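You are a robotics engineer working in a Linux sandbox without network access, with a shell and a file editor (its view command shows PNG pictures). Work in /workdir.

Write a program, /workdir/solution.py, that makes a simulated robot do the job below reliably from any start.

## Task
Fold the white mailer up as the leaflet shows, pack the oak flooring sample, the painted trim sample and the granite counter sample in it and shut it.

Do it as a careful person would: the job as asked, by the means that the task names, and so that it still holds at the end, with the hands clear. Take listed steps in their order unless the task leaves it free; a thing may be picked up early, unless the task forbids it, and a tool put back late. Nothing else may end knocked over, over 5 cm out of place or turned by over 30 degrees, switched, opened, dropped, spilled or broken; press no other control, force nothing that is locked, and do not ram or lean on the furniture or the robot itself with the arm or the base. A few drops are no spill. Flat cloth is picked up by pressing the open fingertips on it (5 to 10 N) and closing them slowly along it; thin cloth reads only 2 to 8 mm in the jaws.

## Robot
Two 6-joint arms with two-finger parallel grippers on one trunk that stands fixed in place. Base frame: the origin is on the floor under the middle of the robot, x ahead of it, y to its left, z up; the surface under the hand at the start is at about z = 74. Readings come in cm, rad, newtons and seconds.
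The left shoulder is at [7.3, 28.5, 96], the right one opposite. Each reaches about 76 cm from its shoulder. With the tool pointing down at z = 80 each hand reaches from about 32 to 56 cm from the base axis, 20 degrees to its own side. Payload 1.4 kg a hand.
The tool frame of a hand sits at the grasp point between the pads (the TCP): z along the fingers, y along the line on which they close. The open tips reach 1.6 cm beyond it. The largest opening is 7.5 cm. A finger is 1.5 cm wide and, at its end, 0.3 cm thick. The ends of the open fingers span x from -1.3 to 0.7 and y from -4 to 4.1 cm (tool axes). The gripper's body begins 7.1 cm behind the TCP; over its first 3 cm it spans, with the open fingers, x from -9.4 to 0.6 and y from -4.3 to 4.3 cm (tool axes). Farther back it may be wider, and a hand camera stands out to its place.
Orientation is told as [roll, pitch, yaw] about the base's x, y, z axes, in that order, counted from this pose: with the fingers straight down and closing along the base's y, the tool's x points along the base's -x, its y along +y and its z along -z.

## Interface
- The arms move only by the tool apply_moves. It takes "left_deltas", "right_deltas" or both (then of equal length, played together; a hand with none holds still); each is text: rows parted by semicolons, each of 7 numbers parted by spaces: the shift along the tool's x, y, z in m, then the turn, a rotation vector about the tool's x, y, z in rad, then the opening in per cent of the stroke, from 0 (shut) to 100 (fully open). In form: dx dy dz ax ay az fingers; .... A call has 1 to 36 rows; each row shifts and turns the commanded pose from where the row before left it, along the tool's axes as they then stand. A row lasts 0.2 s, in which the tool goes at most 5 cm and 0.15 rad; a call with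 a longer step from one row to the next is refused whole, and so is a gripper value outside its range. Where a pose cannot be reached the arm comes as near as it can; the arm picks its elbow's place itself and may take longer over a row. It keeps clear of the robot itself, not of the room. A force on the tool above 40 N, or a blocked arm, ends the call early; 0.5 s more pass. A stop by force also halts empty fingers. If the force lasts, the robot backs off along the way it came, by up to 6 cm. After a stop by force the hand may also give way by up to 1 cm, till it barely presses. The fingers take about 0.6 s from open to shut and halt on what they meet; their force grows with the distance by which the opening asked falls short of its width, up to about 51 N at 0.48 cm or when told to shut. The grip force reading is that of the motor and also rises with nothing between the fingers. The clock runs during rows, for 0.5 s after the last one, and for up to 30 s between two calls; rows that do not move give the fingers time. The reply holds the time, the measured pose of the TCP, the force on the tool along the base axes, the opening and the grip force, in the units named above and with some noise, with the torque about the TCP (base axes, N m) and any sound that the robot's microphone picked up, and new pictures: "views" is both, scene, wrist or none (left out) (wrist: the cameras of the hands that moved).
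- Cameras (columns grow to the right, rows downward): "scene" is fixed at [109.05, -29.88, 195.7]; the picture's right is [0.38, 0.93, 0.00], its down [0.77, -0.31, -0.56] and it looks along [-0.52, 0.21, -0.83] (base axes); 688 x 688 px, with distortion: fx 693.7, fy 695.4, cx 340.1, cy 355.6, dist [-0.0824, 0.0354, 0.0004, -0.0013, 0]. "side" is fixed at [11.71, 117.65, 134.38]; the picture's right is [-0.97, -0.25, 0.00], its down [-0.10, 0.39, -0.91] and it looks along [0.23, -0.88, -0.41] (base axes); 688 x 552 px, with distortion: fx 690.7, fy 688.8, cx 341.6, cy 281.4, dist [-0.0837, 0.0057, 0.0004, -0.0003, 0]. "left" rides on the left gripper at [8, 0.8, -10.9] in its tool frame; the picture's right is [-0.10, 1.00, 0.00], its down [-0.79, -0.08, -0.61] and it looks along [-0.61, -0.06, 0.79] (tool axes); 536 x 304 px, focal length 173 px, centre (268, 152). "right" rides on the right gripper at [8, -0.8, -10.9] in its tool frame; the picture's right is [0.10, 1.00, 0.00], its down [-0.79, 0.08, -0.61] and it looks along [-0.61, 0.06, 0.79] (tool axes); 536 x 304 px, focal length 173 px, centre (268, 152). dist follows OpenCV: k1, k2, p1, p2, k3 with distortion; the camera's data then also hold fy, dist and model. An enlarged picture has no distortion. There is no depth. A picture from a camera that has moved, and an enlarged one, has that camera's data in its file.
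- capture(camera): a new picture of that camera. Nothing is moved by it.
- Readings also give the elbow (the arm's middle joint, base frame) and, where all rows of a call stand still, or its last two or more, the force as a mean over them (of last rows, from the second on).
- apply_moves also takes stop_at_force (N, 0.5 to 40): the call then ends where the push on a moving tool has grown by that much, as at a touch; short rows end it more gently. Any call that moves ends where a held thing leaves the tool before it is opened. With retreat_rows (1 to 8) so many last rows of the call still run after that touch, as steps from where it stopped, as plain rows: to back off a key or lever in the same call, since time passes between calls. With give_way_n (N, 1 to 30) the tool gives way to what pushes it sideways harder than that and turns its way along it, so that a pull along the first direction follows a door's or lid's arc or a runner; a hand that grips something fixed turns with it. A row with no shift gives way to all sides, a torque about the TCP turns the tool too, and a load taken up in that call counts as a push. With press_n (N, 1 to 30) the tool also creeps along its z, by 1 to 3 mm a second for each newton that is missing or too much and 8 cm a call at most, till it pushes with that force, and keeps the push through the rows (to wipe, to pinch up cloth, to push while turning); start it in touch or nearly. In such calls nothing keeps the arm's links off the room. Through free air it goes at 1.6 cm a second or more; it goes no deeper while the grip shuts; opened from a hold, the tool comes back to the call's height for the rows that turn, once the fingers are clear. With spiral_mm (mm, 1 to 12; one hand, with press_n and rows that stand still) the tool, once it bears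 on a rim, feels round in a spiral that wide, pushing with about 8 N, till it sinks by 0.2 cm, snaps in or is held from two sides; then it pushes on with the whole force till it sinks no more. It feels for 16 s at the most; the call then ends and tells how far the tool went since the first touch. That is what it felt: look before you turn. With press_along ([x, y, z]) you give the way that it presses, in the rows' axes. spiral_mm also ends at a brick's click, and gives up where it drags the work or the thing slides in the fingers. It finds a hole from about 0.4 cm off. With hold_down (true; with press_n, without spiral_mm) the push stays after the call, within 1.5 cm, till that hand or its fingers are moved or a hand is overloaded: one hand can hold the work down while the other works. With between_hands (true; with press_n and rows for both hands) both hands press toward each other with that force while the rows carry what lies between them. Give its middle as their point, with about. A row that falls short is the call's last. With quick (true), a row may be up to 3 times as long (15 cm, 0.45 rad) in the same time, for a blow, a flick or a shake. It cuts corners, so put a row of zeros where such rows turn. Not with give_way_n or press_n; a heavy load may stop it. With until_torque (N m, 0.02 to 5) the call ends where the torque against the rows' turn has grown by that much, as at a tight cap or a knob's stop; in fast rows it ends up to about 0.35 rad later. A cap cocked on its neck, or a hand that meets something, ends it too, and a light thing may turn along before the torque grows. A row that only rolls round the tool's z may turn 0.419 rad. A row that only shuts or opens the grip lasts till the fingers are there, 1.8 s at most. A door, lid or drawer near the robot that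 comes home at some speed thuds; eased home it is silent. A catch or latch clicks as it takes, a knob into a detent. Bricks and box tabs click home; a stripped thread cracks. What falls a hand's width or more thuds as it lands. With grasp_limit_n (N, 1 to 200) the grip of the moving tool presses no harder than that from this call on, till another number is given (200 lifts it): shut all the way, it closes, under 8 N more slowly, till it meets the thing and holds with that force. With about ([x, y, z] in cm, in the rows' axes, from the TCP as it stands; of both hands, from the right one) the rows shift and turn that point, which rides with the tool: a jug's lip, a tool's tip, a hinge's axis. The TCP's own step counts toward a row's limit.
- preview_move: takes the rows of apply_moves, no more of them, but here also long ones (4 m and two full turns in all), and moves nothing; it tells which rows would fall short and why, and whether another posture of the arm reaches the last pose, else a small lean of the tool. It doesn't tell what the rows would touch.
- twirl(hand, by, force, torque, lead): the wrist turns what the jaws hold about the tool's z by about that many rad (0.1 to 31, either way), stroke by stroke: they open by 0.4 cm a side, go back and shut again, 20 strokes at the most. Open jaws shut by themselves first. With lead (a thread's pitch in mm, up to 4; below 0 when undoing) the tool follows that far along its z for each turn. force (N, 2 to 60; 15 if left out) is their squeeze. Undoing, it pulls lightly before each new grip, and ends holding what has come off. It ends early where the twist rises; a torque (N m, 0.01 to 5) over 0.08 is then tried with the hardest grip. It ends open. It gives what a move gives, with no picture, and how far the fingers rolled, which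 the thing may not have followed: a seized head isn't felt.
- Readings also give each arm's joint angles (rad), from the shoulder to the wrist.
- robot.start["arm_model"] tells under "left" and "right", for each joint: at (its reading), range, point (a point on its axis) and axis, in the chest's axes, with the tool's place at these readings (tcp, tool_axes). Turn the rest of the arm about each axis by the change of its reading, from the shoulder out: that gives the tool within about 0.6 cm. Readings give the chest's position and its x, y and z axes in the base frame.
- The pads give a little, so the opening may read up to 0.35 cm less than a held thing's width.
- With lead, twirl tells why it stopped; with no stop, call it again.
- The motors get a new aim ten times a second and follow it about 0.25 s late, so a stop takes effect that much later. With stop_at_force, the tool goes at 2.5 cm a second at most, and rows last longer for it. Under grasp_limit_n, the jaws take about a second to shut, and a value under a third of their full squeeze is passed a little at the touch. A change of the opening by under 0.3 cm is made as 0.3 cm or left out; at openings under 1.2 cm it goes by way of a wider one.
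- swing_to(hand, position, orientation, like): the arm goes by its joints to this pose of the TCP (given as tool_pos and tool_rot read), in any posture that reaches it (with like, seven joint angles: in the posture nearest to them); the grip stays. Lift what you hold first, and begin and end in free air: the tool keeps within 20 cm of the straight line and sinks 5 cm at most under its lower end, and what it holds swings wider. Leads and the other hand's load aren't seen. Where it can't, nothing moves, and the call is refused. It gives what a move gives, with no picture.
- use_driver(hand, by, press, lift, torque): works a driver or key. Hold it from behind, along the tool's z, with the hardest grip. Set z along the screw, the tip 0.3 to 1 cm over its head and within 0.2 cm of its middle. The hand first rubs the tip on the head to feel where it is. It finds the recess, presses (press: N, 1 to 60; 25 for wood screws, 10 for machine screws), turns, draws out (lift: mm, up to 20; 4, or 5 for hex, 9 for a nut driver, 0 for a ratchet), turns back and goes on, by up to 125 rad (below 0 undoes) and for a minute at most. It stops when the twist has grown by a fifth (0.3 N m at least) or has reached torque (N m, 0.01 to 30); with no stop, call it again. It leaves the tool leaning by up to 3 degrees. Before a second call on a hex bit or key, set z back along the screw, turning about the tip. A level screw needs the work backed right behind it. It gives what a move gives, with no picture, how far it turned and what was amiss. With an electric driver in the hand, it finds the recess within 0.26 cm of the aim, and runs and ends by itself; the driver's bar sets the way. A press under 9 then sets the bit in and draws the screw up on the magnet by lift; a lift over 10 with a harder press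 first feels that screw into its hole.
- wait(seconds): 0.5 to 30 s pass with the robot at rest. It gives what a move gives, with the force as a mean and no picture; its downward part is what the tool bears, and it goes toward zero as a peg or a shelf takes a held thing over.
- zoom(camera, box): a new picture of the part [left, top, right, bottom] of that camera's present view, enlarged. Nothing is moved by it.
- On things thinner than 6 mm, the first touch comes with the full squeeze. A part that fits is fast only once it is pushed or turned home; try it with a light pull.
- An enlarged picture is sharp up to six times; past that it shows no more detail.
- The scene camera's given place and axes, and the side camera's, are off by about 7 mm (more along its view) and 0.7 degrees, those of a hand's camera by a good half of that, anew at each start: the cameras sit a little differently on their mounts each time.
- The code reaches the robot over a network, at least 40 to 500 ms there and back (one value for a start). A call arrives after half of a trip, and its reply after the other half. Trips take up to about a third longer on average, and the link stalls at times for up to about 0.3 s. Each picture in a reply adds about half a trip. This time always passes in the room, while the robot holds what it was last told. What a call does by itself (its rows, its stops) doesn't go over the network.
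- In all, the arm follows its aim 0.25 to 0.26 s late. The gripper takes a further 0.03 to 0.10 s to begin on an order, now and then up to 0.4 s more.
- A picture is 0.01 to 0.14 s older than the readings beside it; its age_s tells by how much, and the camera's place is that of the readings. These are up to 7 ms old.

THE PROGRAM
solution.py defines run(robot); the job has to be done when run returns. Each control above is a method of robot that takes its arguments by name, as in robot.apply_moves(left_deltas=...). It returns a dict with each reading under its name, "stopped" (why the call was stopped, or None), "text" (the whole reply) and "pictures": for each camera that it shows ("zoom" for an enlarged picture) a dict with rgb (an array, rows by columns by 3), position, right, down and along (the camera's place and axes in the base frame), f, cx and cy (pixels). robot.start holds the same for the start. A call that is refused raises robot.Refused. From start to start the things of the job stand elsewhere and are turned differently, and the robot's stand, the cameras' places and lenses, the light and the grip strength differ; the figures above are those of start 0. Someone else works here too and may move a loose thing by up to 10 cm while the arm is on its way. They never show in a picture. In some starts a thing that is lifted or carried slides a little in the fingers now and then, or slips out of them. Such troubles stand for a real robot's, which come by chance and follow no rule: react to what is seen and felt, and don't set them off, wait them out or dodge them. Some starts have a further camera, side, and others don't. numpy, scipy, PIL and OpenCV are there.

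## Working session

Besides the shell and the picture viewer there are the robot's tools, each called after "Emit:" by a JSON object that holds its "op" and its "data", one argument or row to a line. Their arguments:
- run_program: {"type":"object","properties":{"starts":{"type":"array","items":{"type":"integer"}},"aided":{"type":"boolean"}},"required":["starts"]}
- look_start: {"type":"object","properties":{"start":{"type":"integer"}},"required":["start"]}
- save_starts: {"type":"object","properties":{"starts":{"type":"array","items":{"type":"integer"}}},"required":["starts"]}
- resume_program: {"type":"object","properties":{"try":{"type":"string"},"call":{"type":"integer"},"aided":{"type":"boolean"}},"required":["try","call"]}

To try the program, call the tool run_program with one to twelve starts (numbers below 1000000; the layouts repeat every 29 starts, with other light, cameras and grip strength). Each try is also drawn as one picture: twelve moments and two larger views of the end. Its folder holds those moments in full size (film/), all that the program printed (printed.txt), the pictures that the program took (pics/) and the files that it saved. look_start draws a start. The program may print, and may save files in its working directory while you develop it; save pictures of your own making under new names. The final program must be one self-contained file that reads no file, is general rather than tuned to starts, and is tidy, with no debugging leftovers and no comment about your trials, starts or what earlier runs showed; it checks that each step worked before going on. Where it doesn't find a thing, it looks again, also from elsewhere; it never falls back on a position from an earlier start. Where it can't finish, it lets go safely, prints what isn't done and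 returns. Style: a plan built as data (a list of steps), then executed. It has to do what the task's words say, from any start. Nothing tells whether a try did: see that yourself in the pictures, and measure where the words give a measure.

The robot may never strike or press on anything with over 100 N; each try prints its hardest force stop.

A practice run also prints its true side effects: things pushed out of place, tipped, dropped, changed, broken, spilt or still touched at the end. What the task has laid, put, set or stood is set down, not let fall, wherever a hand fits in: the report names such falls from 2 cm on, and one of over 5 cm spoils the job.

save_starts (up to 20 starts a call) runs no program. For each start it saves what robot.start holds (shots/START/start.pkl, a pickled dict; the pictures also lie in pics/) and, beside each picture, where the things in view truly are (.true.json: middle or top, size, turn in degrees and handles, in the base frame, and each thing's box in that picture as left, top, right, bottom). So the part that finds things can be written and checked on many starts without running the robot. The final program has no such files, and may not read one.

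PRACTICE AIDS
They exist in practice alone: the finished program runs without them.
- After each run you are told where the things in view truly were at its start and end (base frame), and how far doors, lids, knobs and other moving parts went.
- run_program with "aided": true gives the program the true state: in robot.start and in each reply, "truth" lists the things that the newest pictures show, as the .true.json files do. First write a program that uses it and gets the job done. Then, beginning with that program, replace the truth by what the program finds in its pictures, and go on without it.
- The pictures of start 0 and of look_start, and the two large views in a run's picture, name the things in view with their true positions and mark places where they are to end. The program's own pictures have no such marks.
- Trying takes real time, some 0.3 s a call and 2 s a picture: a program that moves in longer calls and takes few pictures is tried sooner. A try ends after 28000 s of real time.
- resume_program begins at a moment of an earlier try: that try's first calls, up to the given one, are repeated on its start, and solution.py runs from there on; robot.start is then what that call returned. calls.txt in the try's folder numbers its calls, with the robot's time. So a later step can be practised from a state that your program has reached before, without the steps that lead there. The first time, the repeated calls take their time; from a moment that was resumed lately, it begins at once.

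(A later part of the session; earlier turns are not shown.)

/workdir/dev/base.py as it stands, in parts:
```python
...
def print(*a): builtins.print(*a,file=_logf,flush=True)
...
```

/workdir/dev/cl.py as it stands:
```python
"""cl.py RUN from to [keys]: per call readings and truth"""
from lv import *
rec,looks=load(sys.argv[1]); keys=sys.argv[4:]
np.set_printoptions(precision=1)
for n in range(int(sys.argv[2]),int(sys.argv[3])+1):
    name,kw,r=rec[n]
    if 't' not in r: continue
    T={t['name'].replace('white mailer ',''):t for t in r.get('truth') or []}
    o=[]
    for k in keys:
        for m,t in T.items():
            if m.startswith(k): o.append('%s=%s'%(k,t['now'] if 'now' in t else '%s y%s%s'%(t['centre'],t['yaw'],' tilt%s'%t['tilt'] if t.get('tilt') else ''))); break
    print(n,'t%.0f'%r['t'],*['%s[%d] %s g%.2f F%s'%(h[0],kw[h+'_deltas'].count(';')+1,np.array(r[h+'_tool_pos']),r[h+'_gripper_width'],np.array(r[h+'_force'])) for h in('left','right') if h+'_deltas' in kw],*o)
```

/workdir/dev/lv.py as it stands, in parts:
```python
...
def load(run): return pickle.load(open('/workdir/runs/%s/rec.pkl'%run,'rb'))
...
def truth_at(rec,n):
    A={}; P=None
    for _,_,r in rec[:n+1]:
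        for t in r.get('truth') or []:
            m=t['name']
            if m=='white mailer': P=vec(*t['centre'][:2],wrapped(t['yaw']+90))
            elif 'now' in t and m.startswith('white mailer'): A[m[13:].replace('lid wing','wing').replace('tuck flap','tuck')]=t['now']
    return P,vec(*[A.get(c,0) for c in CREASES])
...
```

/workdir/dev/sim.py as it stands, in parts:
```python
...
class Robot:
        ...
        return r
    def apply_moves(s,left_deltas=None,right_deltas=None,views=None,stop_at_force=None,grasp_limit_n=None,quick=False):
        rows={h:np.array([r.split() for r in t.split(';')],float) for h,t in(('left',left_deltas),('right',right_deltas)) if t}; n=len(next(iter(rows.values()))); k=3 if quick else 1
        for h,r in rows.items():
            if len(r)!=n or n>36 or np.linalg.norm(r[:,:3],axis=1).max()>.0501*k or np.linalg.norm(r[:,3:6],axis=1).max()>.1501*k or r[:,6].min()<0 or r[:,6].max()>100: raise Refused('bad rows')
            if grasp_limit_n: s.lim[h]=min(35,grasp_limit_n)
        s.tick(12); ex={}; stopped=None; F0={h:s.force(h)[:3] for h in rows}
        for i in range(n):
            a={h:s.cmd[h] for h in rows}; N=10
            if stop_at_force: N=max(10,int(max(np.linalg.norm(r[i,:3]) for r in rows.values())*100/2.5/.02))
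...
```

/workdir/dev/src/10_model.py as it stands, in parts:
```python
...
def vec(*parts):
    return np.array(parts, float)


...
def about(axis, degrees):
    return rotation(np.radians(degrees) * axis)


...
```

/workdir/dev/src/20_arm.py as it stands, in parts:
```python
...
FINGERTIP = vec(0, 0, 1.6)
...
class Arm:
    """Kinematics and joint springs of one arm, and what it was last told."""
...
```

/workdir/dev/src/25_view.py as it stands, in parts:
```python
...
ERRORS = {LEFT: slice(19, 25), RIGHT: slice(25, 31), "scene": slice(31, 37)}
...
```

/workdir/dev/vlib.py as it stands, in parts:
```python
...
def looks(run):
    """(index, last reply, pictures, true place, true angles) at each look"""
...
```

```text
truly, parts that move: white mailer right front ear turns from 90 (shut) to 0 (open) degrees: -0 at the start, -72.5 to 90.4 on the way, 89.5 at the end; white mailer right outer wall turns from 90 (shut) to 0 (open) degrees: -0 at the start, -2.9 to 90.3 on the way, 89.6 at the end; white mailer right wall top turns from 90 (shut) to 0 (open) degrees: 0 at the start, 0 to 97.8 on the way, 90.4 at the end; white mailer front wall turns from 90 (shut) to 0 (open) degrees: 0 at the start, 0 to 159.5 on the way, 89.3 at the end; white mailer right inner wall turns from 90 (shut) to 0 (open) degrees: 0 at the start, 0 to 104.1 on the way, 89 at the end; white mailer left front ear turns from 90 (shut) to 0 (open) degrees: -0 at the start, -72.5 to 90.1 on the way, 89.5 at the end; white mailer right back ear turns from 90 (shut) to 0 (open) degrees: 0 at the start, 0 to 92.4 on the way, 89.5 at the end; white mailer left outer wall turns from 90 (shut) to 0 (open) degrees: -0 at the start, -0.1 to 90.3 on the way, 89.6 at the end
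The mailer is folded, packed and shut.

start 23: the program ran to its end; ended at 504 s after 395 calls; force stops 0; side effects: none; picture: runs/039_start23/film.png
truly, at the start (base frame, cm): white mailer middle [42.8, -4.4, 74.1], turned -107.0 degrees; oak flooring sample middle [56.8, 27.3, 74.8], turned -64.0 degrees; white mailer inside top [43.2, -4.5, 74.3], turned -107.0 degrees; painted trim sample middle [67.8, -27.9, 74.8], turned -32.0 degrees; granite counter sample middle [55.2, -40.2, 74.8], turned 133.0 degrees; white mailer left front ear middle [37.7, 9.1, 74.1], turned to -0.0 degrees (shut 90.0, open 0.0); white mailer front wall middle [34.3, -1.8, 74.1], turned to 0.0 degrees (shut 90.0, open 0.0); white mailer right inner wall middle [36.9, -24.1, 74.1], turned to 0.0 degrees (shut 90.0, open 0.0); white mailer right wall top middle [38.0, -20.4, 74.1], turned to 0.0 degrees (shut 90.0, open 0.0); white mailer right outer wall middle [39.1, -16.7, 74.1], turned to -0.0 degrees (shut 90.0, open 0.0); white mailer left outer wall middle [46.5, 8.0, 74.1], turned to -0.0 degrees (shut 90.0, open 0.0); white mailer right front ear middle [31.1, -12.7, 74.1], turned to -0.0 degrees (shut 90.0, open 0.0); white mailer left wall top middle [47.6, 11.7, 74.1], turned to 0.0 degrees (shut 90.0, open 0.0); white mailer left inner wall middle [48.7, 15.4, 74.1], turned to 0.0 degrees (shut 90.0, open 0.0); white mailer right back ear middle [48.0, -17.8, 74.1], turned to 0.0 degrees (shut 90.0, open 0.0); white mailer left back ear middle [54.5, 4.0, 74.1], turned to 0.0 degrees (shut 90.0, open 0.0)
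truly, at the end (base frame, cm): white mailer middle [37.7, 0.0, 74.1], turned -79.0 degrees; oak flooring sample middle [37.3, 0.6, 75.1], turned -81.0 degrees; white mailer inside top [38.1, 0.1, 74.3], turned -79.0 degrees; painted trim sample middle [37.7, 2.0, 76.7], turned 100.0 degrees; granite counter sample middle [37.6, 1.1, 78.3], turned -78.0 degrees; white mailer left wall top middle [35.9, 8.9, 81.3], turned to 90.3 degrees (shut 90.0, open 0.0); white mailer right front ear middle [36.5, -9.4, 77.6], turned to 89.5 degrees (shut 90.0, open 0.0); white mailer left outer wall middle [35.8, 9.2, 77.7], turned to 89.6 degrees (shut 90.0, open 0.0); white mailer right wall top middle [39.4, -8.8, 81.2], turned to 90.5 degrees (shut 90.0, open 0.0); white mailer left front ear middle [32.9, 8.3, 77.6], turned to 89.5 degrees (shut 90.0, open 0.0); white mailer left inner wall middle [36.0, 8.5, 77.8], turned to 89.1 degrees (shut 90.0, open 0.0); white mailer left back ear middle [38.8, 9.4, 77.5], turned to 89.5 degrees (shut 90.0, open 0.0); white mailer right outer wall middle [39.5, -9.1, 77.7], turned to 89.6 degrees (shut 90.0, open 0.0); white mailer left lid wing middle [36.3, 7.7, 78.4], turned to 99.4 degrees (shut 90.0, open 0.0); white mailer right inner wall middle [39.4, -8.4, 77.8], turned to 88.9 degrees (shut 90.0, open 0.0); white mailer right lid wing middle [39.3, -7.4, 78.5], turned to 103.2 degrees (shut 90.0, open 0.0)
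truly, parts that move: white mailer left front ear turns from 90 (shut) to 0 (open) degrees: -0 at the start, -73.6 to 90.1 on the way, 89.5 at the end; white mailer front wall turns from 90 (shut) to 0 (open) degrees: 0 at the start, 0 to 159.9 on the way, 89.3 at the end; white mailer right inner wall turns from 90 (shut) to 0 (open) degrees: 0 at the start, 0 to 105.2 on the way, 88.9 at the end; white mailer right wall top turns from 90 (shut) to 0 (open) degrees: 0 at the start, 0 to 91.5 on the way, 90.5 at the end; white mailer right outer wall turns from 90 (shut) to 0 (open) degrees: -0 at the start, -1.5 to 90.3 on the way, 89.6 at the end; white mailer left outer wall turns from 90 (shut) to 0 (open) degrees: -0 at the start, -0 to 90.3 on the way, 89.6 at the end; white mailer right front ear turns from 90 (shut) to 0 (open) degrees: -0 at the start, -73.6 to 90 on the way, 89.5 at the end; white mailer left wall top turns from 90 (shut) to 0 (open) degrees: 0 at the start, 0 to 98.9 on the way, 90.3 at the end
The mailer is folded, packed and shut.
```

```bash
cd /workdir/dev; for s in 1 2 5 8 9 12 15 16 18 20 21 23; do echo "--- $s"; grep -E "TROUBLE|     call|LOST|NONE|tilt" ../runs/039_start$s/log.txt | grep -vE "click|held thing left|stops so far: ., the hardest at 40 N$" | sed 's/(the readings are.*measured one//; s/the force on the tool passed its limit at//' | cut -c1-175 | awk 'NR<=14'; done
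```

```text
--- 1
  TROUBLE a wing springs back @ fold_wings call 349 | l tip [ 4.8 16.7 12.3] gap 5.97 F [-0.9 -0.3  0.4] | r tip [ 3.5 16.3 12.5] gap 5.97 F [ 4.7 -1.1 -2. ]
  TROUBLE a wing springs back @ fold_wings call 379 | l tip [ 4.6 16.4 12.3] gap 6.02 F [-5.7 -3.3 -0.3] | r tip [ 3.7 16.7 12.5] gap 6.05 F [-0.1  1.6 -1.7]
  TROUBLE a wing springs back @ fold_wings call 409 | l tip [ 4.4 16.8 12.5] gap 6.02 F [-3.7 -2.9 -0.4] | r tip [ 3.3 16.8 12.3] gap 6.05 F [-0.2  2.4 -1.1]
  TROUBLE a wing springs back @ fold_wings call 439 | l tip [ 4.  16.6 12.6] gap 6.02 F [-1.4 -0.8  0.2] | r tip [ 3.9 16.8 12.5] gap 6.02 F [0.9 0.7 2.5]
--- 2
--- 5
--- 8
  TROUBLE the granite counter sample is not in the jaws @ make_room>shift>grasp>check_load call 13 | l tip [-3.2 11.7 23.9] gap 7.50 F [-0.8  1.  -0.7] | r tip [12.6 28.1  1.6
  TROUBLE the granite counter sample is out of reach @ make_room>shift>drag call 21 | l tip [-3.3 11.7 23.8] gap 7.50 F [-0.7  0.8 -0.8] | r tip [13.6 28.3  6.3] gap 7.47 F [ 
  TROUBLE the granite counter sample is out of reach @ make_room>shift>drag call 25 | l tip [-3.3 11.7 23.9] gap 7.50 F [-0.3  0.8 -0.2] | r tip [14.1 27.8 15.4] gap 7.47 F [-
  TROUBLE the granite counter sample is out of reach @ make_room>shift>drag call 29 | l tip [-3.3 11.7 23.9] gap 7.50 F [ 0.2  1.5 -1.5] | r tip [14.4 27.4 24.5] gap 7.47 F [-
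  TROUBLE the granite counter sample is out of reach @ make_room>shift>drag call 32 | l tip [-3.3 11.7 23.9] gap 7.50 F [ 0.2  1.5 -1.5] | r tip [14.4 27.4 24.5] gap 7.47 F [-
--- 9
     find paint NONE d [-0.9 -0.3 -1.2]
--- 12
     call 13 stopped in row 17 (right hand):  40 N 
  TROUBLE stopped in row 17 (right hand):  40 N  @ make_room>shift>drag>move>move call 13 | l tip [-6.  22.  23.9] gap 7.50 F [ 0.5 -0.3 -0.6] | r tip [16.9 24.7  1.1] gap 0.0
     find paint NONE d [-2.1 -0.7  1. ]
  TROUBLE the painted trim sample does not follow the finger @ make_room>shift>drag call 35 | l tip [-6.  21.6 24. ] gap 7.50 F [-0.5  0.2  0.1] | r tip [ 6.2 32.3  7.8] gap 7
     call 44 stopped in row 17 (right hand):  40 N 
  TROUBLE stopped in row 17 (right hand):  40 N  @ make_room>shift>drag>move>move call 44 | l tip [-6.1 21.5 24. ] gap 7.50 F [-0.6 -0.5  0. ] | r tip [17.9 23.6  1. ] gap 0.0
     find paint NONE d [-2.3  0.4 -1. ]
  TROUBLE the painted trim sample does not follow the finger @ make_room>shift>drag call 66 | l tip [-5.8 21.7 24. ] gap 7.50 F [-0.8  1.  -0.1] | r tip [ 6.  32.2  8.1] gap 7
     call 75 stopped in row 17 (right hand):  40 N 
  TROUBLE stopped in row 17 (right hand):  40 N  @ make_room>shift>drag>move>move call 75 | l tip [-5.8 21.6 23.9] gap 7.50 F [0.2 0.3 0.4] | r tip [18.4 23.   0.9] gap 0.00 F
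--- 15
     call 26 stopped in row 4 (right hand):  40 N 
  TROUBLE stopped in row 4 (right hand):  40 N  @ lay_out_blank>slide_blank>move call 26 | l tip [ 0.2 12.6  0.7] gap 0.00 F [ 0.3  1.1 -0.6] | r tip [ 4.  13.   0.6] gap 0.00
     call 279 stopped in row 10 (right hand):  40 N 
  TROUBLE stopped in row 10 (right hand):  40 N  @ lock_side>seat_side>move>move call 279 | l tip [2.2 9.2 2.4] gap 0.88 F [ 0.2 -1.   1.3] | r tip [1.6 8.9 2.4] gap 1.89 F [ 
--- 16
--- 18
--- 20
     call 26 stopped in row 20 (right hand):  40 N 
  TROUBLE stopped in row 20 (right hand):  40 N  @ make_room>shift>drag>move>move call 26 | l tip [-14.1   7.9  23.8] gap 7.50 F [ 0.4  0.2 -0.2] | r tip [13.5 28.3  1.1] gap 
  TROUBLE the painted trim sample does not follow the finger @ make_room>shift>drag call 39 | l tip [-14.2   7.9  23.7] gap 7.50 F [ 0.2 -1.   0. ] | r tip [-1.9 32.   7.6] ga
  TROUBLE the painted trim sample does not follow the finger @ make_room>shift>drag call 52 | l tip [-14.2   7.9  23.7] gap 7.50 F [ 0.6 -0.4  0.6] | r tip [-1.5 31.8  8.2] ga
  TROUBLE the painted trim sample does not follow the finger @ make_room>shift>drag call 65 | l tip [-14.2   7.9  23.7] gap 7.50 F [-0.6 -0.2  0.2] | r tip [-2.  31.8  7.6] ga
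     call 74 stopped in row 21 (right hand):  40 N 
  TROUBLE stopped in row 21 (right hand):  40 N  @ make_room>shift>drag>move>move call 74 | l tip [-14.3   7.9  23.7] gap 7.50 F [ 0.3  1.1 -0.3] | r tip [11.8 27.7  1.1] gap 
--- 21
  TROUBLE the front wall stays down @ stand_front_wall>crease_front_wall call 102 | l tip [ 7.4 38.4 15.8] gap 7.50 F [0.1 1.  0.1] | r tip [-0.3 23.1  6.8] gap 3.01 F [-0.3  
--- 23
  TROUBLE the tuck springs back @ fold_tuck call 290 | l tip [ 7.7 17.6 11.9] gap 1.01 F [-6.6 -3.3  0.7] | r tip [ 4.9  5.  11.5] gap 0.65 F [-0.9 -0.5  1.6]
  TROUBLE the tuck springs back @ fold_tuck call 315 | l tip [11.5 17.7 12.5] gap 0.97 F [-5.2 -3.4  0.2] | r tip [ 5.   5.5 11.6] gap 0.61 F [0.9 2.5 2.3]
  TROUBLE the wing is not in the jaws @ fold_wings>pinch_wing>note_hold call 352 | l tip [ 4.9  5.5 11.5] gap 0.00 F [-1.2 -0.5 -0.2] | r tip [ 2.8  4.3 11.6] gap 0.61 F [0.2 
```

```bash
cd /workdir/dev; cat > dr.py <<'E'
from lv import *
import glob
for d in sorted(glob.glob('/workdir/runs/%s*'%sys.argv[1])):
    run=d.split('/')[-1]; rec,looks=load(run)
    def T(n):
        o={}
        for _,_,r in rec[:n+1]:
            for t in r.get('truth') or []:
                if 'sample' in t['name']: o[t['name'][:5]]=vec(*t['centre'][:2],t['yaw'])
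        return o
    for i,L in enumerate(looks[:-1]):
        if L['tag']=='find_sample<approach':
            n=L['call']; name,kw,r=rec[n+1]; h=[k for k in kw if 'deltas' in k]
            if not h or kw.get('grasp_limit_n') or kw[h[0]].count(';')<25: continue
            h=h[0][:-7]; p=rec[n-3][2]; a=Arm(1 if h=='left' else -1,p); A,B=T(n),T(n+4); nm=min(A,key=lambda k:np.linalg.norm(A[k][:2]-a.reading[0][:2]))
            print(run,n+1,nm,'r %.1f'%np.linalg.norm(A[nm][:2]-a.base[:2]),'lean %.0f'%np.degrees(np.arccos(-a.reading[1][2,2])),'roll %.0f'%np.degrees(a.joints[5]),'from',A[nm],'moved',B[nm]-A[nm],'STOP' if r['stopped'] else '', 'off',np.degrees(L['state'][ERRORS[a.side]])/57.3)
E
python3 dr.py 03[89]
```

```text
038_start11 13 paint r 66.9 lean 49 roll 0 from [ 72.6 -24.2 117. ] moved [0.1 0.  0. ]  off [ 0.85  0.68 -0.08  0.    1.98 -2.28]
038_start11 30 paint r 67.0 lean 49 roll 0 from [ 72.7 -24.2 117. ] moved [0. 0. 0.]  off [ 0.68  0.99 -0.67  0.53  2.03 -2.25]
038_start11 47 paint r 67.0 lean 49 roll 0 from [ 72.7 -24.2 117. ] moved [0. 0. 0.]  off [ 0.62  1.08 -0.86  0.75  2.03 -2.25]
038_start11 64 paint r 67.0 lean 49 roll 1 from [ 72.7 -24.2 117. ] moved [ 0.3  0.2 -1. ] STOP off [ 0.53  1.16 -0.95  0.86  1.98 -2.27]
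038_start11 77 paint r 60.1 lean 43 roll 3 from [ 66.  -26.3 115. ] moved [-12.   -3.9  -4. ]  off [ 0.47  0.94 -0.84  0.93  1.87 -2.51]
039_start12 13 paint r 62.4 lean 47 roll -1 from [ 67.7 -20.8 141. ] moved [ 0.5  1.5 -1. ] STOP off [ 0.09  0.22  0.4   1.44 -0.04  1.42]
039_start12 44 paint r 63.1 lean 48 roll -2 from [ 68.2 -19.3 140. ] moved [0.4 0.7 1. ] STOP off [-0.23  0.14  0.55  1.6  -0.28  1.25]
039_start20 26 paint r 64.8 lean 47 roll -1 from [  68.8  -13.9 -134. ] moved [ 0.2  0.2 -1. ] STOP off [ 0.75 -0.27  0.36 -0.45  1.21 -0.57]
039_start20 35 paint r 65.1 lean 49 roll -76 from [  69.   -13.7 -135. ] moved [-0.5 -0.4  0. ]  off [ 0.72 -0.37  0.44 -0.36  0.96 -0.59]
039_start20 48 paint r 64.5 lean 47 roll 1 from [  68.5  -14.1 -135. ] moved [0. 0. 0.]  off [ 0.81 -0.13  0.19 -0.67  0.99 -0.81]
039_start20 61 paint r 64.5 lean 51 roll -76 from [  68.5  -14.1 -135. ] moved [-0.6 -0.3  0. ]  off [ 0.74 -0.14  0.14 -0.54  0.91 -0.68]
039_start9 30 grani r 60.5 lean 44 roll -4 from [ 66.3 -35.2 -69. ] moved [-7.4 -1.9 -4. ]  off [-0.13  0.18  0.34  0.72  0.58  3.56]
```

```bash
cd /workdir/dev; ls -la ../runs/039_start2/ | head -14; grep -E "TROUBLE|^==" ../runs/039_start2/log.txt | cut -c1-200 | tail; cat ../runs/039_start2/printed.txt | cut -c1-200; tail -5 ../runs/039_start2/calls.txt | cut -c1-200
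```

```text
total 20840
drwxr-xr-x   4 agent agent     4096 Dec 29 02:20 .
drwxr-xr-x 124 agent agent     4096 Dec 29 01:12 ..
-rw-r--r--   1 agent agent     7104 Jan  1  1970 calls.txt
drwxr-xr-x   2 agent agent     4096 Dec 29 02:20 film
-rw-r--r--   1 agent agent  1327882 Jan  1  1970 film.png
-rw-r--r--   1 agent agent     6357 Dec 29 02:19 log.txt
drwxr-xr-x   2 agent agent    12288 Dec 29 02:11 pics
-rw-r--r--   1 agent agent      318 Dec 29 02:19 printed.txt
-rw-r--r--   1 agent agent 18773037 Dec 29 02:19 rec.pkl
-rw-r--r--   1 agent agent    99193 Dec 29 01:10 solution.py
-rw-r--r--   1 agent agent  1081990 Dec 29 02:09 states.pkl
== raise the back wall call 153 t275
== roll the left side over and lock it call 178 t317
  TROUBLE the tabs do not click home @ lock_side>seat_side call 216 | l tip [2.3 8.6 2.5] gap 1.95 F [ 0.6 -2.   6.5] | r tip [3.1 9.1 4. ] gap 0.22 F [-0.6 -1.3  6.9]
== roll the left side over and lock it attempt 1 call 220 t409
  TROUBLE the tabs do not click home @ lock_side>seat_side call 255 | l tip [1.9 8.8 2.4] gap 1.98 F [-2.9  1.   8.2] | r tip [3.1 9.1 4. ] gap 0.22 F [-1.3 -2.6  5.7]
== roll the left side over and lock it attempt 2 call 259 t497
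  TROUBLE the tabs do not click home @ lock_side>seat_side call 294 | l tip [2.2 8.9 2.4] gap 1.98 F [-2.2  1.8  5.7] | r tip [3.1 9.1 4. ] gap 0.22 F [-2.3 -2.4  7.1]
== roll the left side over and lock it attempt 3 call 298 t584
  TROUBLE the tabs do not click home @ lock_side>seat_side call 333 | l tip [1.8 8.8 2.3] gap 1.98 F [-2.9  3.   7.9] | r tip [3.  9.1 4. ] gap 0.22 F [-0.3 -2.8  6.3]
== let go call 333 t671
Could not roll the left side over and lock it: the tabs do not click home. Not done: roll the left side over and lock it; roll the right side over and lock it; stand the box free; pack the oak floorin
332 668.4 s apply_moves
333 670.8 s apply_moves
334 673.7 s apply_moves
335 676.1 s apply_moves
336 678.5 s apply_moves
```

View /workdir/runs/039_start2/film.png

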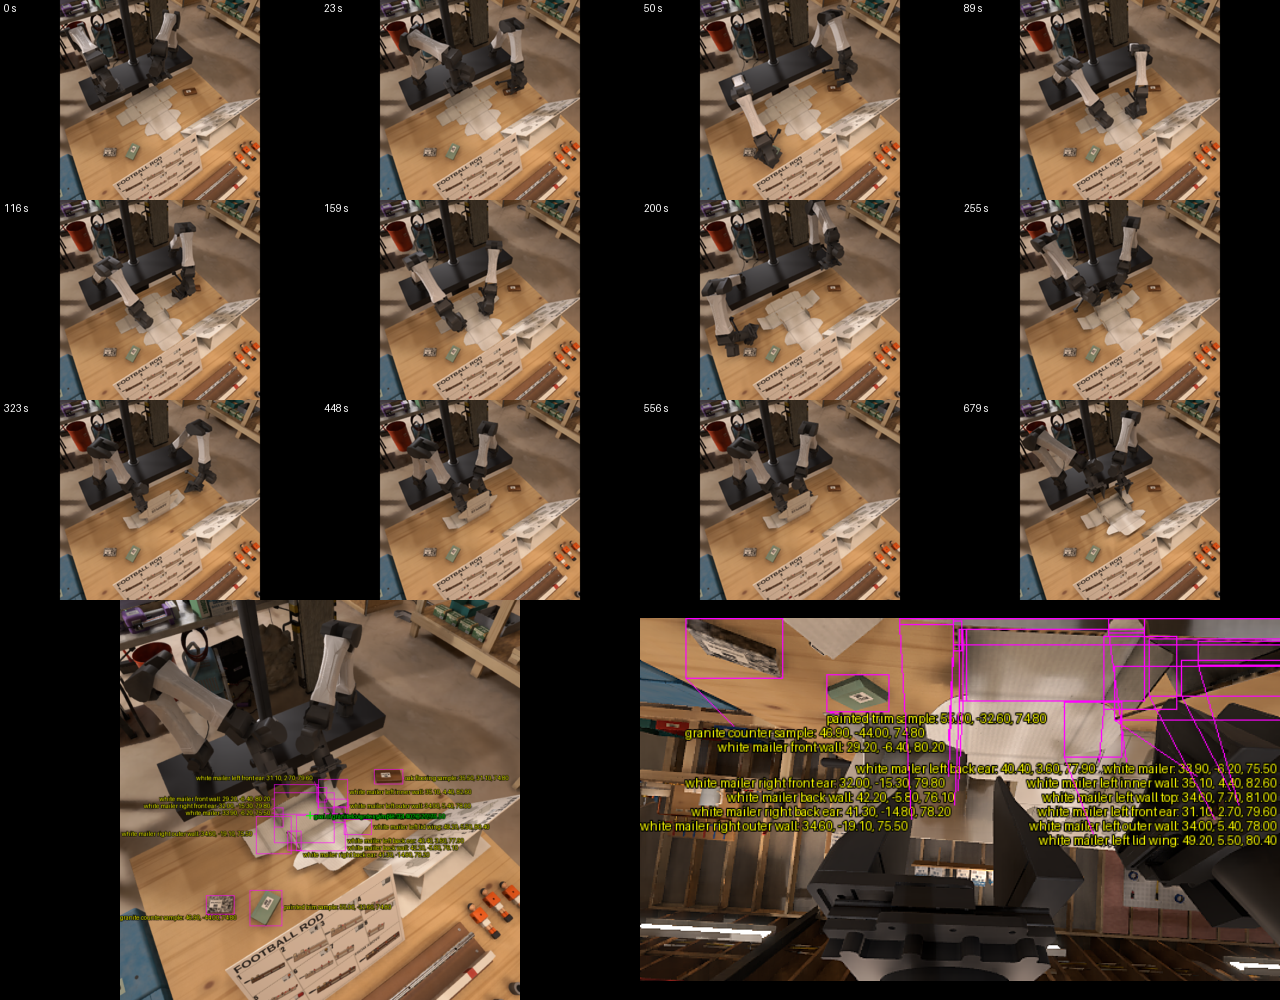

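```bash
cd /workdir/dev; sed -n '/stand the front/,$p' ../runs/039_start2/log.txt | cut -c1-170 | head -40; python3 cl.py 039_start2 178 220 "left wall top" "left inner" "left outer" "front wall" "back wall" "left front ear" "left back ear" | sed 's/left //g' | cut -c1-200
```

```text
== stand the front wall up call 104 t175
  L22 c108 t180 reach<arrive q0.91 [35.1 -9.3  0.5] d [ 0.7  0.  -0.5]
  L23 c115 t200 crease_front_wall<stand_front_wall q0.86 [35.3 -8.8  0.9] d [ 0.7  0.1 -0.1] fw=22(23) rwt=15(26) riw=27(17)
  L24 c119 t207 reach<arrive q0.90 [35.3 -8.9  0.9] d [ 0.7  0.  -0.1]
  L25 c130 t231 stand_front_wall q0.91 [35.3 -8.9  0.8] d [ 0.7  0.  -0.2] fw=95(94) lfe=-40(-40) rfe=-37(-40)
== fold the right front ear in call 130 t231
  L26 c135 t241 reach<fold_front_ear q0.92 [35.3 -8.9  0.9] d [ 0.7  0.  -0.1]
  L27 c139 t250 fold_front_ear q0.86 [35.3 -8.8  0.8] d [ 0.7  0.1 -0.2] rfe=91(89)
== fold the left front ear in call 139 t250
  L28 c143 t255 reach<hold_front_wall q0.88 [35.3 -8.8  0.8] d [ 0.7  0.1 -0.2]
  L29 c149 t266 reach<fold_front_ear q0.89 [35.2 -8.9  0.7] d [ 0.6  0.  -0.3]
  L30 c153 t275 fold_front_ear q0.87 [35.2 -8.8  0.6] d [ 0.6  0.1 -0.4] lfe=91(90)
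== raise the back wall call 153 t275
  L31 c157 t282 reach<take_back_ear q0.89 [35.3 -8.8  0.5] d [ 0.7  0.1 -0.5]
  L32 c162 t290 swing_back_wall<raise_back_wall q0.82 [35.2 -8.8  0.5] d [ 0.6  0.1 -0.5] bw=47(47)
  L33 c167 t299 reach<take_back_ear q0.85 [35.3 -8.9  0.7] d [ 0.7  0.  -0.3] riw=21
  L34 c172 t307 carry<raise_back_wall q0.85 [37.1 -5.6  0.8] d [ 0.7  0.  -0.2]
  L35 c178 t317 swing_back_wall<raise_back_wall q0.85 [36.8 -5.4  0.8] d [ 0.7 -0.  -0.2] bw=90(91) rwt=22(25)
== roll the left side over and lock it call 178 t317
  L36 c182 t322 reach<raise_side q0.88 [36.8 -5.4  0.8] d [ 0.7 -0.  -0.2]
  L37 c186 t331 raise_side<lock_side q0.85 [36.7 -5.6  1.4] d [ 0.8 -0.1 -0.6] low=26(25)
  L38 c190 t337 raise_side<lock_side q0.83 [36.6 -5.6  1.8] d [ 0.7 -0.2 -0.2] low=91(90) lwt=26(22) liw=31(36)
  L39 c194 t342 lock_side q0.86 [36.6 -5.6  1.9] d [ 0.7 -0.1 -0.1] liw=100(104)
  TROUBLE the tabs do not click home @ lock_side>seat_side call 216 | l tip [2.3 8.6 2.5] gap 1.95 F [ 0.6 -2.   6.5] | r tip [3.1 9.1 4. ] gap 0.22 F [-0.6 -1.3  6.9]
  L40 c220 t409 back_off q0.84 [36.6 -5.6  1.5] d [ 0.6 -0.   0.5] fw=88 low=91(52) lwt=29(43) liw=100(70)
== roll the left side over and lock it attempt 1 call 220 t409
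  L41 c224 t416 reach<raise_side q0.87 [36.8 -5.6  1.2] d [ 0.8 -0.   0.2] low=51(52)
  L42 c229 t424 raise_side<lock_side q0.87 [36.8 -5.6  1.5] d [ 0.8 -0.   0.5] low=84(84) lwt=36(43) liw=115(70)
  L43 c233 t429 lock_side q0.85 [36.7 -5.7  1.7] d [ 0.7 -0.1  0.7] low=91(89) lwt=27(54) liw=100(82) riw=14
  TROUBLE the tabs do not click home @ lock_side>seat_side call 255 | l tip [1.9 8.8 2.4] gap 1.98 F [-2.9  1.   8.2] | r tip [3.1 9.1 4. ] gap 0.22 F [-1.3 -2.6  5.7]
  L44 c259 t497 back_off q0.83 [36.9 -5.6  0.6] d [ 0.8  0.  -0.4] low=92(52) lwt=26(43) liw=100(70) rwt=29(25)
== roll the left side over and lock it attempt 2 call 259 t497
  L45 c263 t504 reach<raise_side q0.83 [37.  -5.5  0.4] d [ 0.9  0.1 -0.6] rbe=87(91)
  L46 c268 t512 raise_side<lock_side q0.88 [37.  -5.5  0.6] d [ 0.9 -0.  -0.4] low=84(84) lwt=34(43) liw=115(70)
  L47 c272 t517 lock_side q0.84 [37.  -5.5  0.6] d [ 0.9  0.1 -0.4] low=91(89) lwt=27(54) liw=100(82)
  TROUBLE the tabs do not click home @ lock_side>seat_side call 294 | l tip [2.2 8.9 2.4] gap 1.98 F [-2.2  1.8  5.7] | r tip [3.1 9.1 4. ] gap 0.22 F [-2.3 -2.4  7.1]
  L48 c298 t584 back_off q0.80 [37.2 -5.5 -0.3] d [ 0.9 -0.  -0.3] low=91(52) lwt=28(45) liw=100(70)
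== roll the left side over and lock it attempt 3 call 298 t584
  L49 c302 t592 reach<raise_side q0.85 [37.3 -5.5 -0.3] d [ 1.   0.  -0.3] low=51(52)
  L50 c307 t600 raise_side<lock_side q0.88 [37.2 -5.5 -0.2] d [ 0.9  0.  -0.2] low=84(85) lwt=35(45) liw=115(70)
179 t322 l[8] [36.4 21.1 78.7] g0.00 F[-0.1 -0.7  1.6] wall top=10.1 inner=21.0 front wall=89.7 back wall=91.0
183 t331 l[32] [36.1 13.6 76.2] g0.00 F[-0.2 -0.2  0.9] wall top=12.3 inner=22.7 outer=24.7 back wall=91.0 front ear=89.7 back ear=87.8
187 t337 l[15] [36.3  3.4 82. ] g6.37 F[-0.4  2.1 -3.8] wall top=21.7 inner=35.6 outer=90.3 front ear=90.0 back ear=90.0
191 t342 l[8] [36.7  2.4 79.5] g4.51 F[-0.7  4.9  2.5] wall top=29.6 inner=101.3 outer=89.5 back wall=91.1 front ear=89.9 back ear=90.0
195 t346 l[4] [37.1  3.6 77.3] g2.46 F[-3.2 -2.1 12.9] wall top=32.7 inner=130.2 outer=90.3 back wall=91.1 front ear=90.2 back ear=90.0
196 t350 l[15] [37.   4.3 77. ] g0.86 F[-4.8  2.2 23.2] wall top=72.8 inner=107.3 outer=90.2 back wall=91.0 front ear=89.8 back ear=89.7
197 t352 l[4] [37.   4.2 77. ] g1.47 F[-3.2  0.3 26.3] wall top=69.6 inner=109.1 outer=90.0 back wall=91.0 front ear=89.8 back ear=89.8
198 t354 l[7] [37.2  3.7 77.2] g1.95 F[-2.8 -0.1 10.1] wall top=69.5 inner=109.2 outer=89.9 back wall=91.1 front ear=89.5 back ear=89.5
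199 t359 l[16] [37.1  4.3 77. ] g0.86 F[-5.1  1.8 22.4] wall top=71.6 inner=108.5 outer=90.2 back wall=91.1 front ear=89.7 back ear=89.7
200 t361 l[4] [37.   4.2 76.9] g1.47 F[-3.1  0.3 26.5] wall top=69.2 inner=109.6 outer=90.3 back wall=91.1 front ear=90.0 back ear=90.0
201 t363 l[7] [37.3  3.7 77.1] g1.95 F[-0.8  0.3  8.3] wall top=69.3 inner=109.4 outer=89.9 back wall=91.1 front ear=89.5 back ear=89.5
202 t367 l[16] [37.1  4.3 76.9] g0.86 F[-3.   1.8 25.3] wall top=70.6 inner=109.5 outer=90.2 back wall=91.1 front ear=89.8 back ear=89.8
203 t369 l[4] [37.1  4.2 76.9] g1.47 F[-1.8  1.2 26.3] wall top=69.3 inner=109.6 outer=90.3 back wall=91.1 front ear=89.9 back ear=89.8
204 t372 l[7] [37.3  3.7 77.1] g1.95 F[-2.6  0.2  7.9] wall top=69.4 inner=109.4 outer=89.9 back wall=91.1 front ear=89.5 back ear=89.5
205 t376 l[17] [37.2  4.2 77.1] g0.83 F[-3.3  1.9 16.7] wall top=69.5 inner=110.5 outer=90.3 back wall=91.1 front ear=89.8 back ear=89.8
206 t378 l[5] [37.1  4.2 76.9] g1.41 F[-1.   1.  24.7] wall top=69.3 inner=109.4 outer=90.3 back wall=91.1 front ear=89.8 back ear=90.0
207 t381 l[7] [37.3  3.7 77.1] g1.98 F[-2.3  0.9  7.6] wall top=69.4 inner=109.2 outer=89.9 back wall=91.1 front ear=89.5 back ear=89.5
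208 t385 l[16] [37.1  4.3 77. ] g0.86 F[-2.5  2.9 23.5] wall top=69.0 inner=111.0 outer=90.1 back wall=91.1 front ear=89.7 back ear=89.7
209 t387 l[4] [37.2  4.1 77. ] g1.47 F[-2.2  1.4 26.5] wall top=69.3 inner=109.4 outer=90.2 back wall=91.1 front ear=89.8 back ear=89.8
210 t389 l[7] [37.3  3.8 77.2] g1.95 F[-1.  -1.3  7.3] wall top=69.4 inner=109.4 outer=89.9 back wall=91.1 front ear=89.5 back ear=89.5
211 t394 l[17] [37.3  4.2 77.1] g0.83 F[-1.1  1.2  9.8] wall top=68.9 inner=111.1 outer=90.0 back wall=91.1 front ear=89.6 back ear=89.6
212 t396 l[5] [37.1  4.2 76.9] g1.50 F[-1.   0.1 23.7] wall top=71.9 inner=101.6 outer=89.9 back wall=91.1 front ear=89.6 back ear=89.5
213 t398 l[7] [37.4  3.8 77.1] g2.02 F[-0.7  0.6  5.8] wall top=72.8 inner=96.2 outer=89.4 back wall=91.1 front ear=89.4 back ear=89.5
214 t403 l[16] [37.2  4.1 77. ] g0.86 F[-1.1  1.8 16.9] wall top=69.8 inner=110.3 outer=90.0 back wall=91.1 front ear=89.5 back ear=89.5
215 t404 l[4] [37.3  4.  77. ] g1.47 F[-1.8  2.4 24.9] wall top=69.4 inner=109.4 outer=90.2 back wall=91.1 front ear=89.8 back ear=89.8
216 t407 l[7] [37.4  3.7 77.1] g1.95 F[ 0.6 -2.   6.5] wall top=69.5 inner=109.3 outer=89.9 back wall=91.1 front ear=89.5 back ear=89.5
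217 t409 l[6] [34.4  3.4 85. ] g4.45 F[ 1.1  1.3 -3.4] wall top=42.9 inner=71.6 outer=62.8 front ear=89.2 back ear=89.0
```

```bash
cd /workdir/dev; cat > seat.py <<'E'
from lv import *
import glob
for d in sorted(glob.glob('/workdir/runs/%s*'%sys.argv[1])):
    run=d.split('/')[-1]; rec,looks=load(run)
    for i,L in enumerate(looks[:-1]):
        if L['tag']=='lock_side' and rec[L['call']+1][1].get('grasp_limit_n')==60:
            n=L['call']; h='left' if 'left_deltas' in rec[n+1][1] else 'right'; o=[]; P,A=truth_at(rec,n)
            for m in range(n+1,min(looks[i+1]['call']-2,n+9)):
                r=rec[m][2]; T={t['name'].replace('white mailer ',''):t.get('now') for t in r.get('truth') or []}
                o.append('%s/%s%s'%(round(T.get(h+' wall top',0)),round(T.get(h+' inner wall',0)),'*'*(r.get('heard') or '').count('click')))
            tot=sum((rec[m][2].get('heard') or '').count('click') for m in range(n+1,looks[i+1]['call']))
            r=rec[n+2][2]; a=Arm(1 if h=='left' else -1,r); tip=a.reading[0]+a.reading[1]@FINGERTIP; l=about(Z,P[2]).T@(tip-vec(*P[:2],74))
            print(run[4:].ljust(8),h[0],'fw %.0f bw %.0f'%(A[0],A[1]),'tip',np.round(l*(1,a.side,1),1),'calls',looks[i+1]['call']-n-3,'clicks',tot,*o)
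E
python3 seat.py 03[89]
```

```text
start0   l fw 90 bw 90 tip [3.1 9.  2.9] calls 14 clicks 2 98/62 91/74 85/81 84/82 83/84 75/96 74/97 76/95
start0   r fw 89 bw 89 tip [3.8 9.1 2.4] calls 7 clicks 2 98/64 84/82 82/84 77/93 75/105 87/93** 92/89
start10  l fw 90 bw 90 tip [2.2 9.1 2.1] calls 4 clicks 2 98/63 80/100** 90/89 92/89
start10  r fw 89 bw 88 tip [1.8 8.  2.7] calls 7 clicks 2 40/124 58/121 63/112 62/107 75/105 89/91** 90/90
start11  l fw 90 bw 87 tip [2.9 9.  1.9] calls 10 clicks 2 99/61 92/71 88/76 87/78 70/110 70/109 70/109 74/106
start11  r fw 88 bw 86 tip [1.3 8.4 2.2] calls 7 clicks 2 32/132 57/122 61/113 59/110 74/106 84/96** 86/94
start14  l fw 90 bw 90 tip [2.4 9.  1.8] calls 4 clicks 2 98/63 80/100** 90/89 92/88
start14  r fw 90 bw 90 tip [1.5 8.2 2.2] calls 22 clicks 2 37/127 63/117 71/104 71/104 69/111 72/100 77/93 69/111
start25  l fw 90 bw 90 tip [2.3 9.1 2.1] calls 4 clicks 2 99/62 78/102 90/90** 91/89
start25  r fw 89 bw 89 tip [1.5 9.  1.7] calls 4 clicks 2 67/100 77/104 89/90** 90/90
start3   l fw 90 bw 90 tip [2.2 8.2 2.8] calls 19 clicks 2 99/61 89/75 83/83 82/86 70/110 70/109 70/109 70/110
start3   r fw 88 bw 89 tip [1.7 8.3 2.5] calls 4 clicks 2 38/126 73/107 91/90** 92/89
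start1   l fw 90 bw 90 tip [1.2 8.2 2.1] calls 10 clicks 2 57/109 69/111 70/109 69/109 70/111 69/109 69/109 76/104
start1   r fw 89 bw 89 tip [1.3 8.  2.8] calls 10 clicks 2 31/132 58/122 71/105 76/94 70/110 69/110 69/109 75/105
start15  l fw 90 bw 90 tip [1.5 6.8 4. ] calls 10 clicks 2 99/61 98/64 97/65 96/66 80/89 79/90 79/90 75/105
start15  r fw 88 bw 88 tip [1.6 8.9 2.1] calls 23 clicks 0 38/126 73/107 70/109 69/109 72/109 69/110 69/109 70/110
start15  r fw 87 bw 86 tip [1.6 8.5 2.4] calls 3 clicks 0 80/89 67/106 45/69
start15  r fw 88 bw 86 tip [1.3 8.9 2. ] calls 4 clicks 2 76/96 72/108 90/90** 91/90
start16  l fw 90 bw 89 tip [1.9 8.5 1.8] calls 13 clicks 2 98/65 79/89 78/90 82/85 82/85 81/86 81/86 77/92
start16  r fw 89 bw 89 tip [1.7 8.8 1.9] calls 4 clicks 2 35/130 72/108 90/90** 90/90
start18  l fw 90 bw 90 tip [1.9 9.5 1.5] calls 22 clicks 2 42/124 70/110 69/109 69/109 70/110 70/109 69/110 70/110
start18  r fw 89 bw 89 tip [1.7 8.5 2. ] calls 4 clicks 2 40/126 76/105 89/91** 90/90
start2   l fw 90 bw 91 tip [2.6 9.8 1.8] calls 23 clicks 0 33/130 73/107 70/109 70/109 72/108 69/110 69/109 71/110
start2   l fw 86 bw 91 tip [1.3 9.9 1.6] calls 23 clicks 0 75/96 70/110 69/109 69/109 70/110 70/109 69/109 69/111
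start2   l fw 86 bw 91 tip [1.8 9.9 1.7] calls 23 clicks 0 76/95 68/112 75/96 76/95 68/112 74/97 76/95 70/110
start21  l fw 89 bw 90 tip [2.5 7.5 3.6] calls 11 clicks 2 94/67 89/74 80/89 78/91 79/91 70/110 70/109 70/109
start21  r fw 89 bw 89 tip [2.1 8.9 2.1] calls 4 clicks 2 98/64 76/104 90/89** 91/89
start23  l fw 90 bw 90 tip [1.8 9.5 1.9] calls 4 clicks 2 98/64 75/105 90/90** 92/89
start23  r fw 88 bw 89 tip [1.8 7.5 3. ] calls 6 clicks 2 88/77 82/84 85/81 75/105 90/89** 92/89
start5   l fw 90 bw 90 tip [1.9 7.8 2.8] calls 4 clicks 2 99/61 71/109 91/88** 92/88
start5   r fw 90 bw 89 tip [1.4 8.7 2.5] calls 10 clicks 2 34/130 60/120 71/104 75/94 69/111 70/109 69/109 76/104
start9   l fw 90 bw 89 tip [2.4 9.6 1.9] calls 7 clicks 2 32/131 59/121 65/110 71/99 76/104 91/90** 91/89
start9   r fw 90 bw 89 tip [2.1 8.  2.4] calls 7 clicks 2 95/68 77/93 76/94 78/92 75/105 90/90** 91/90
```

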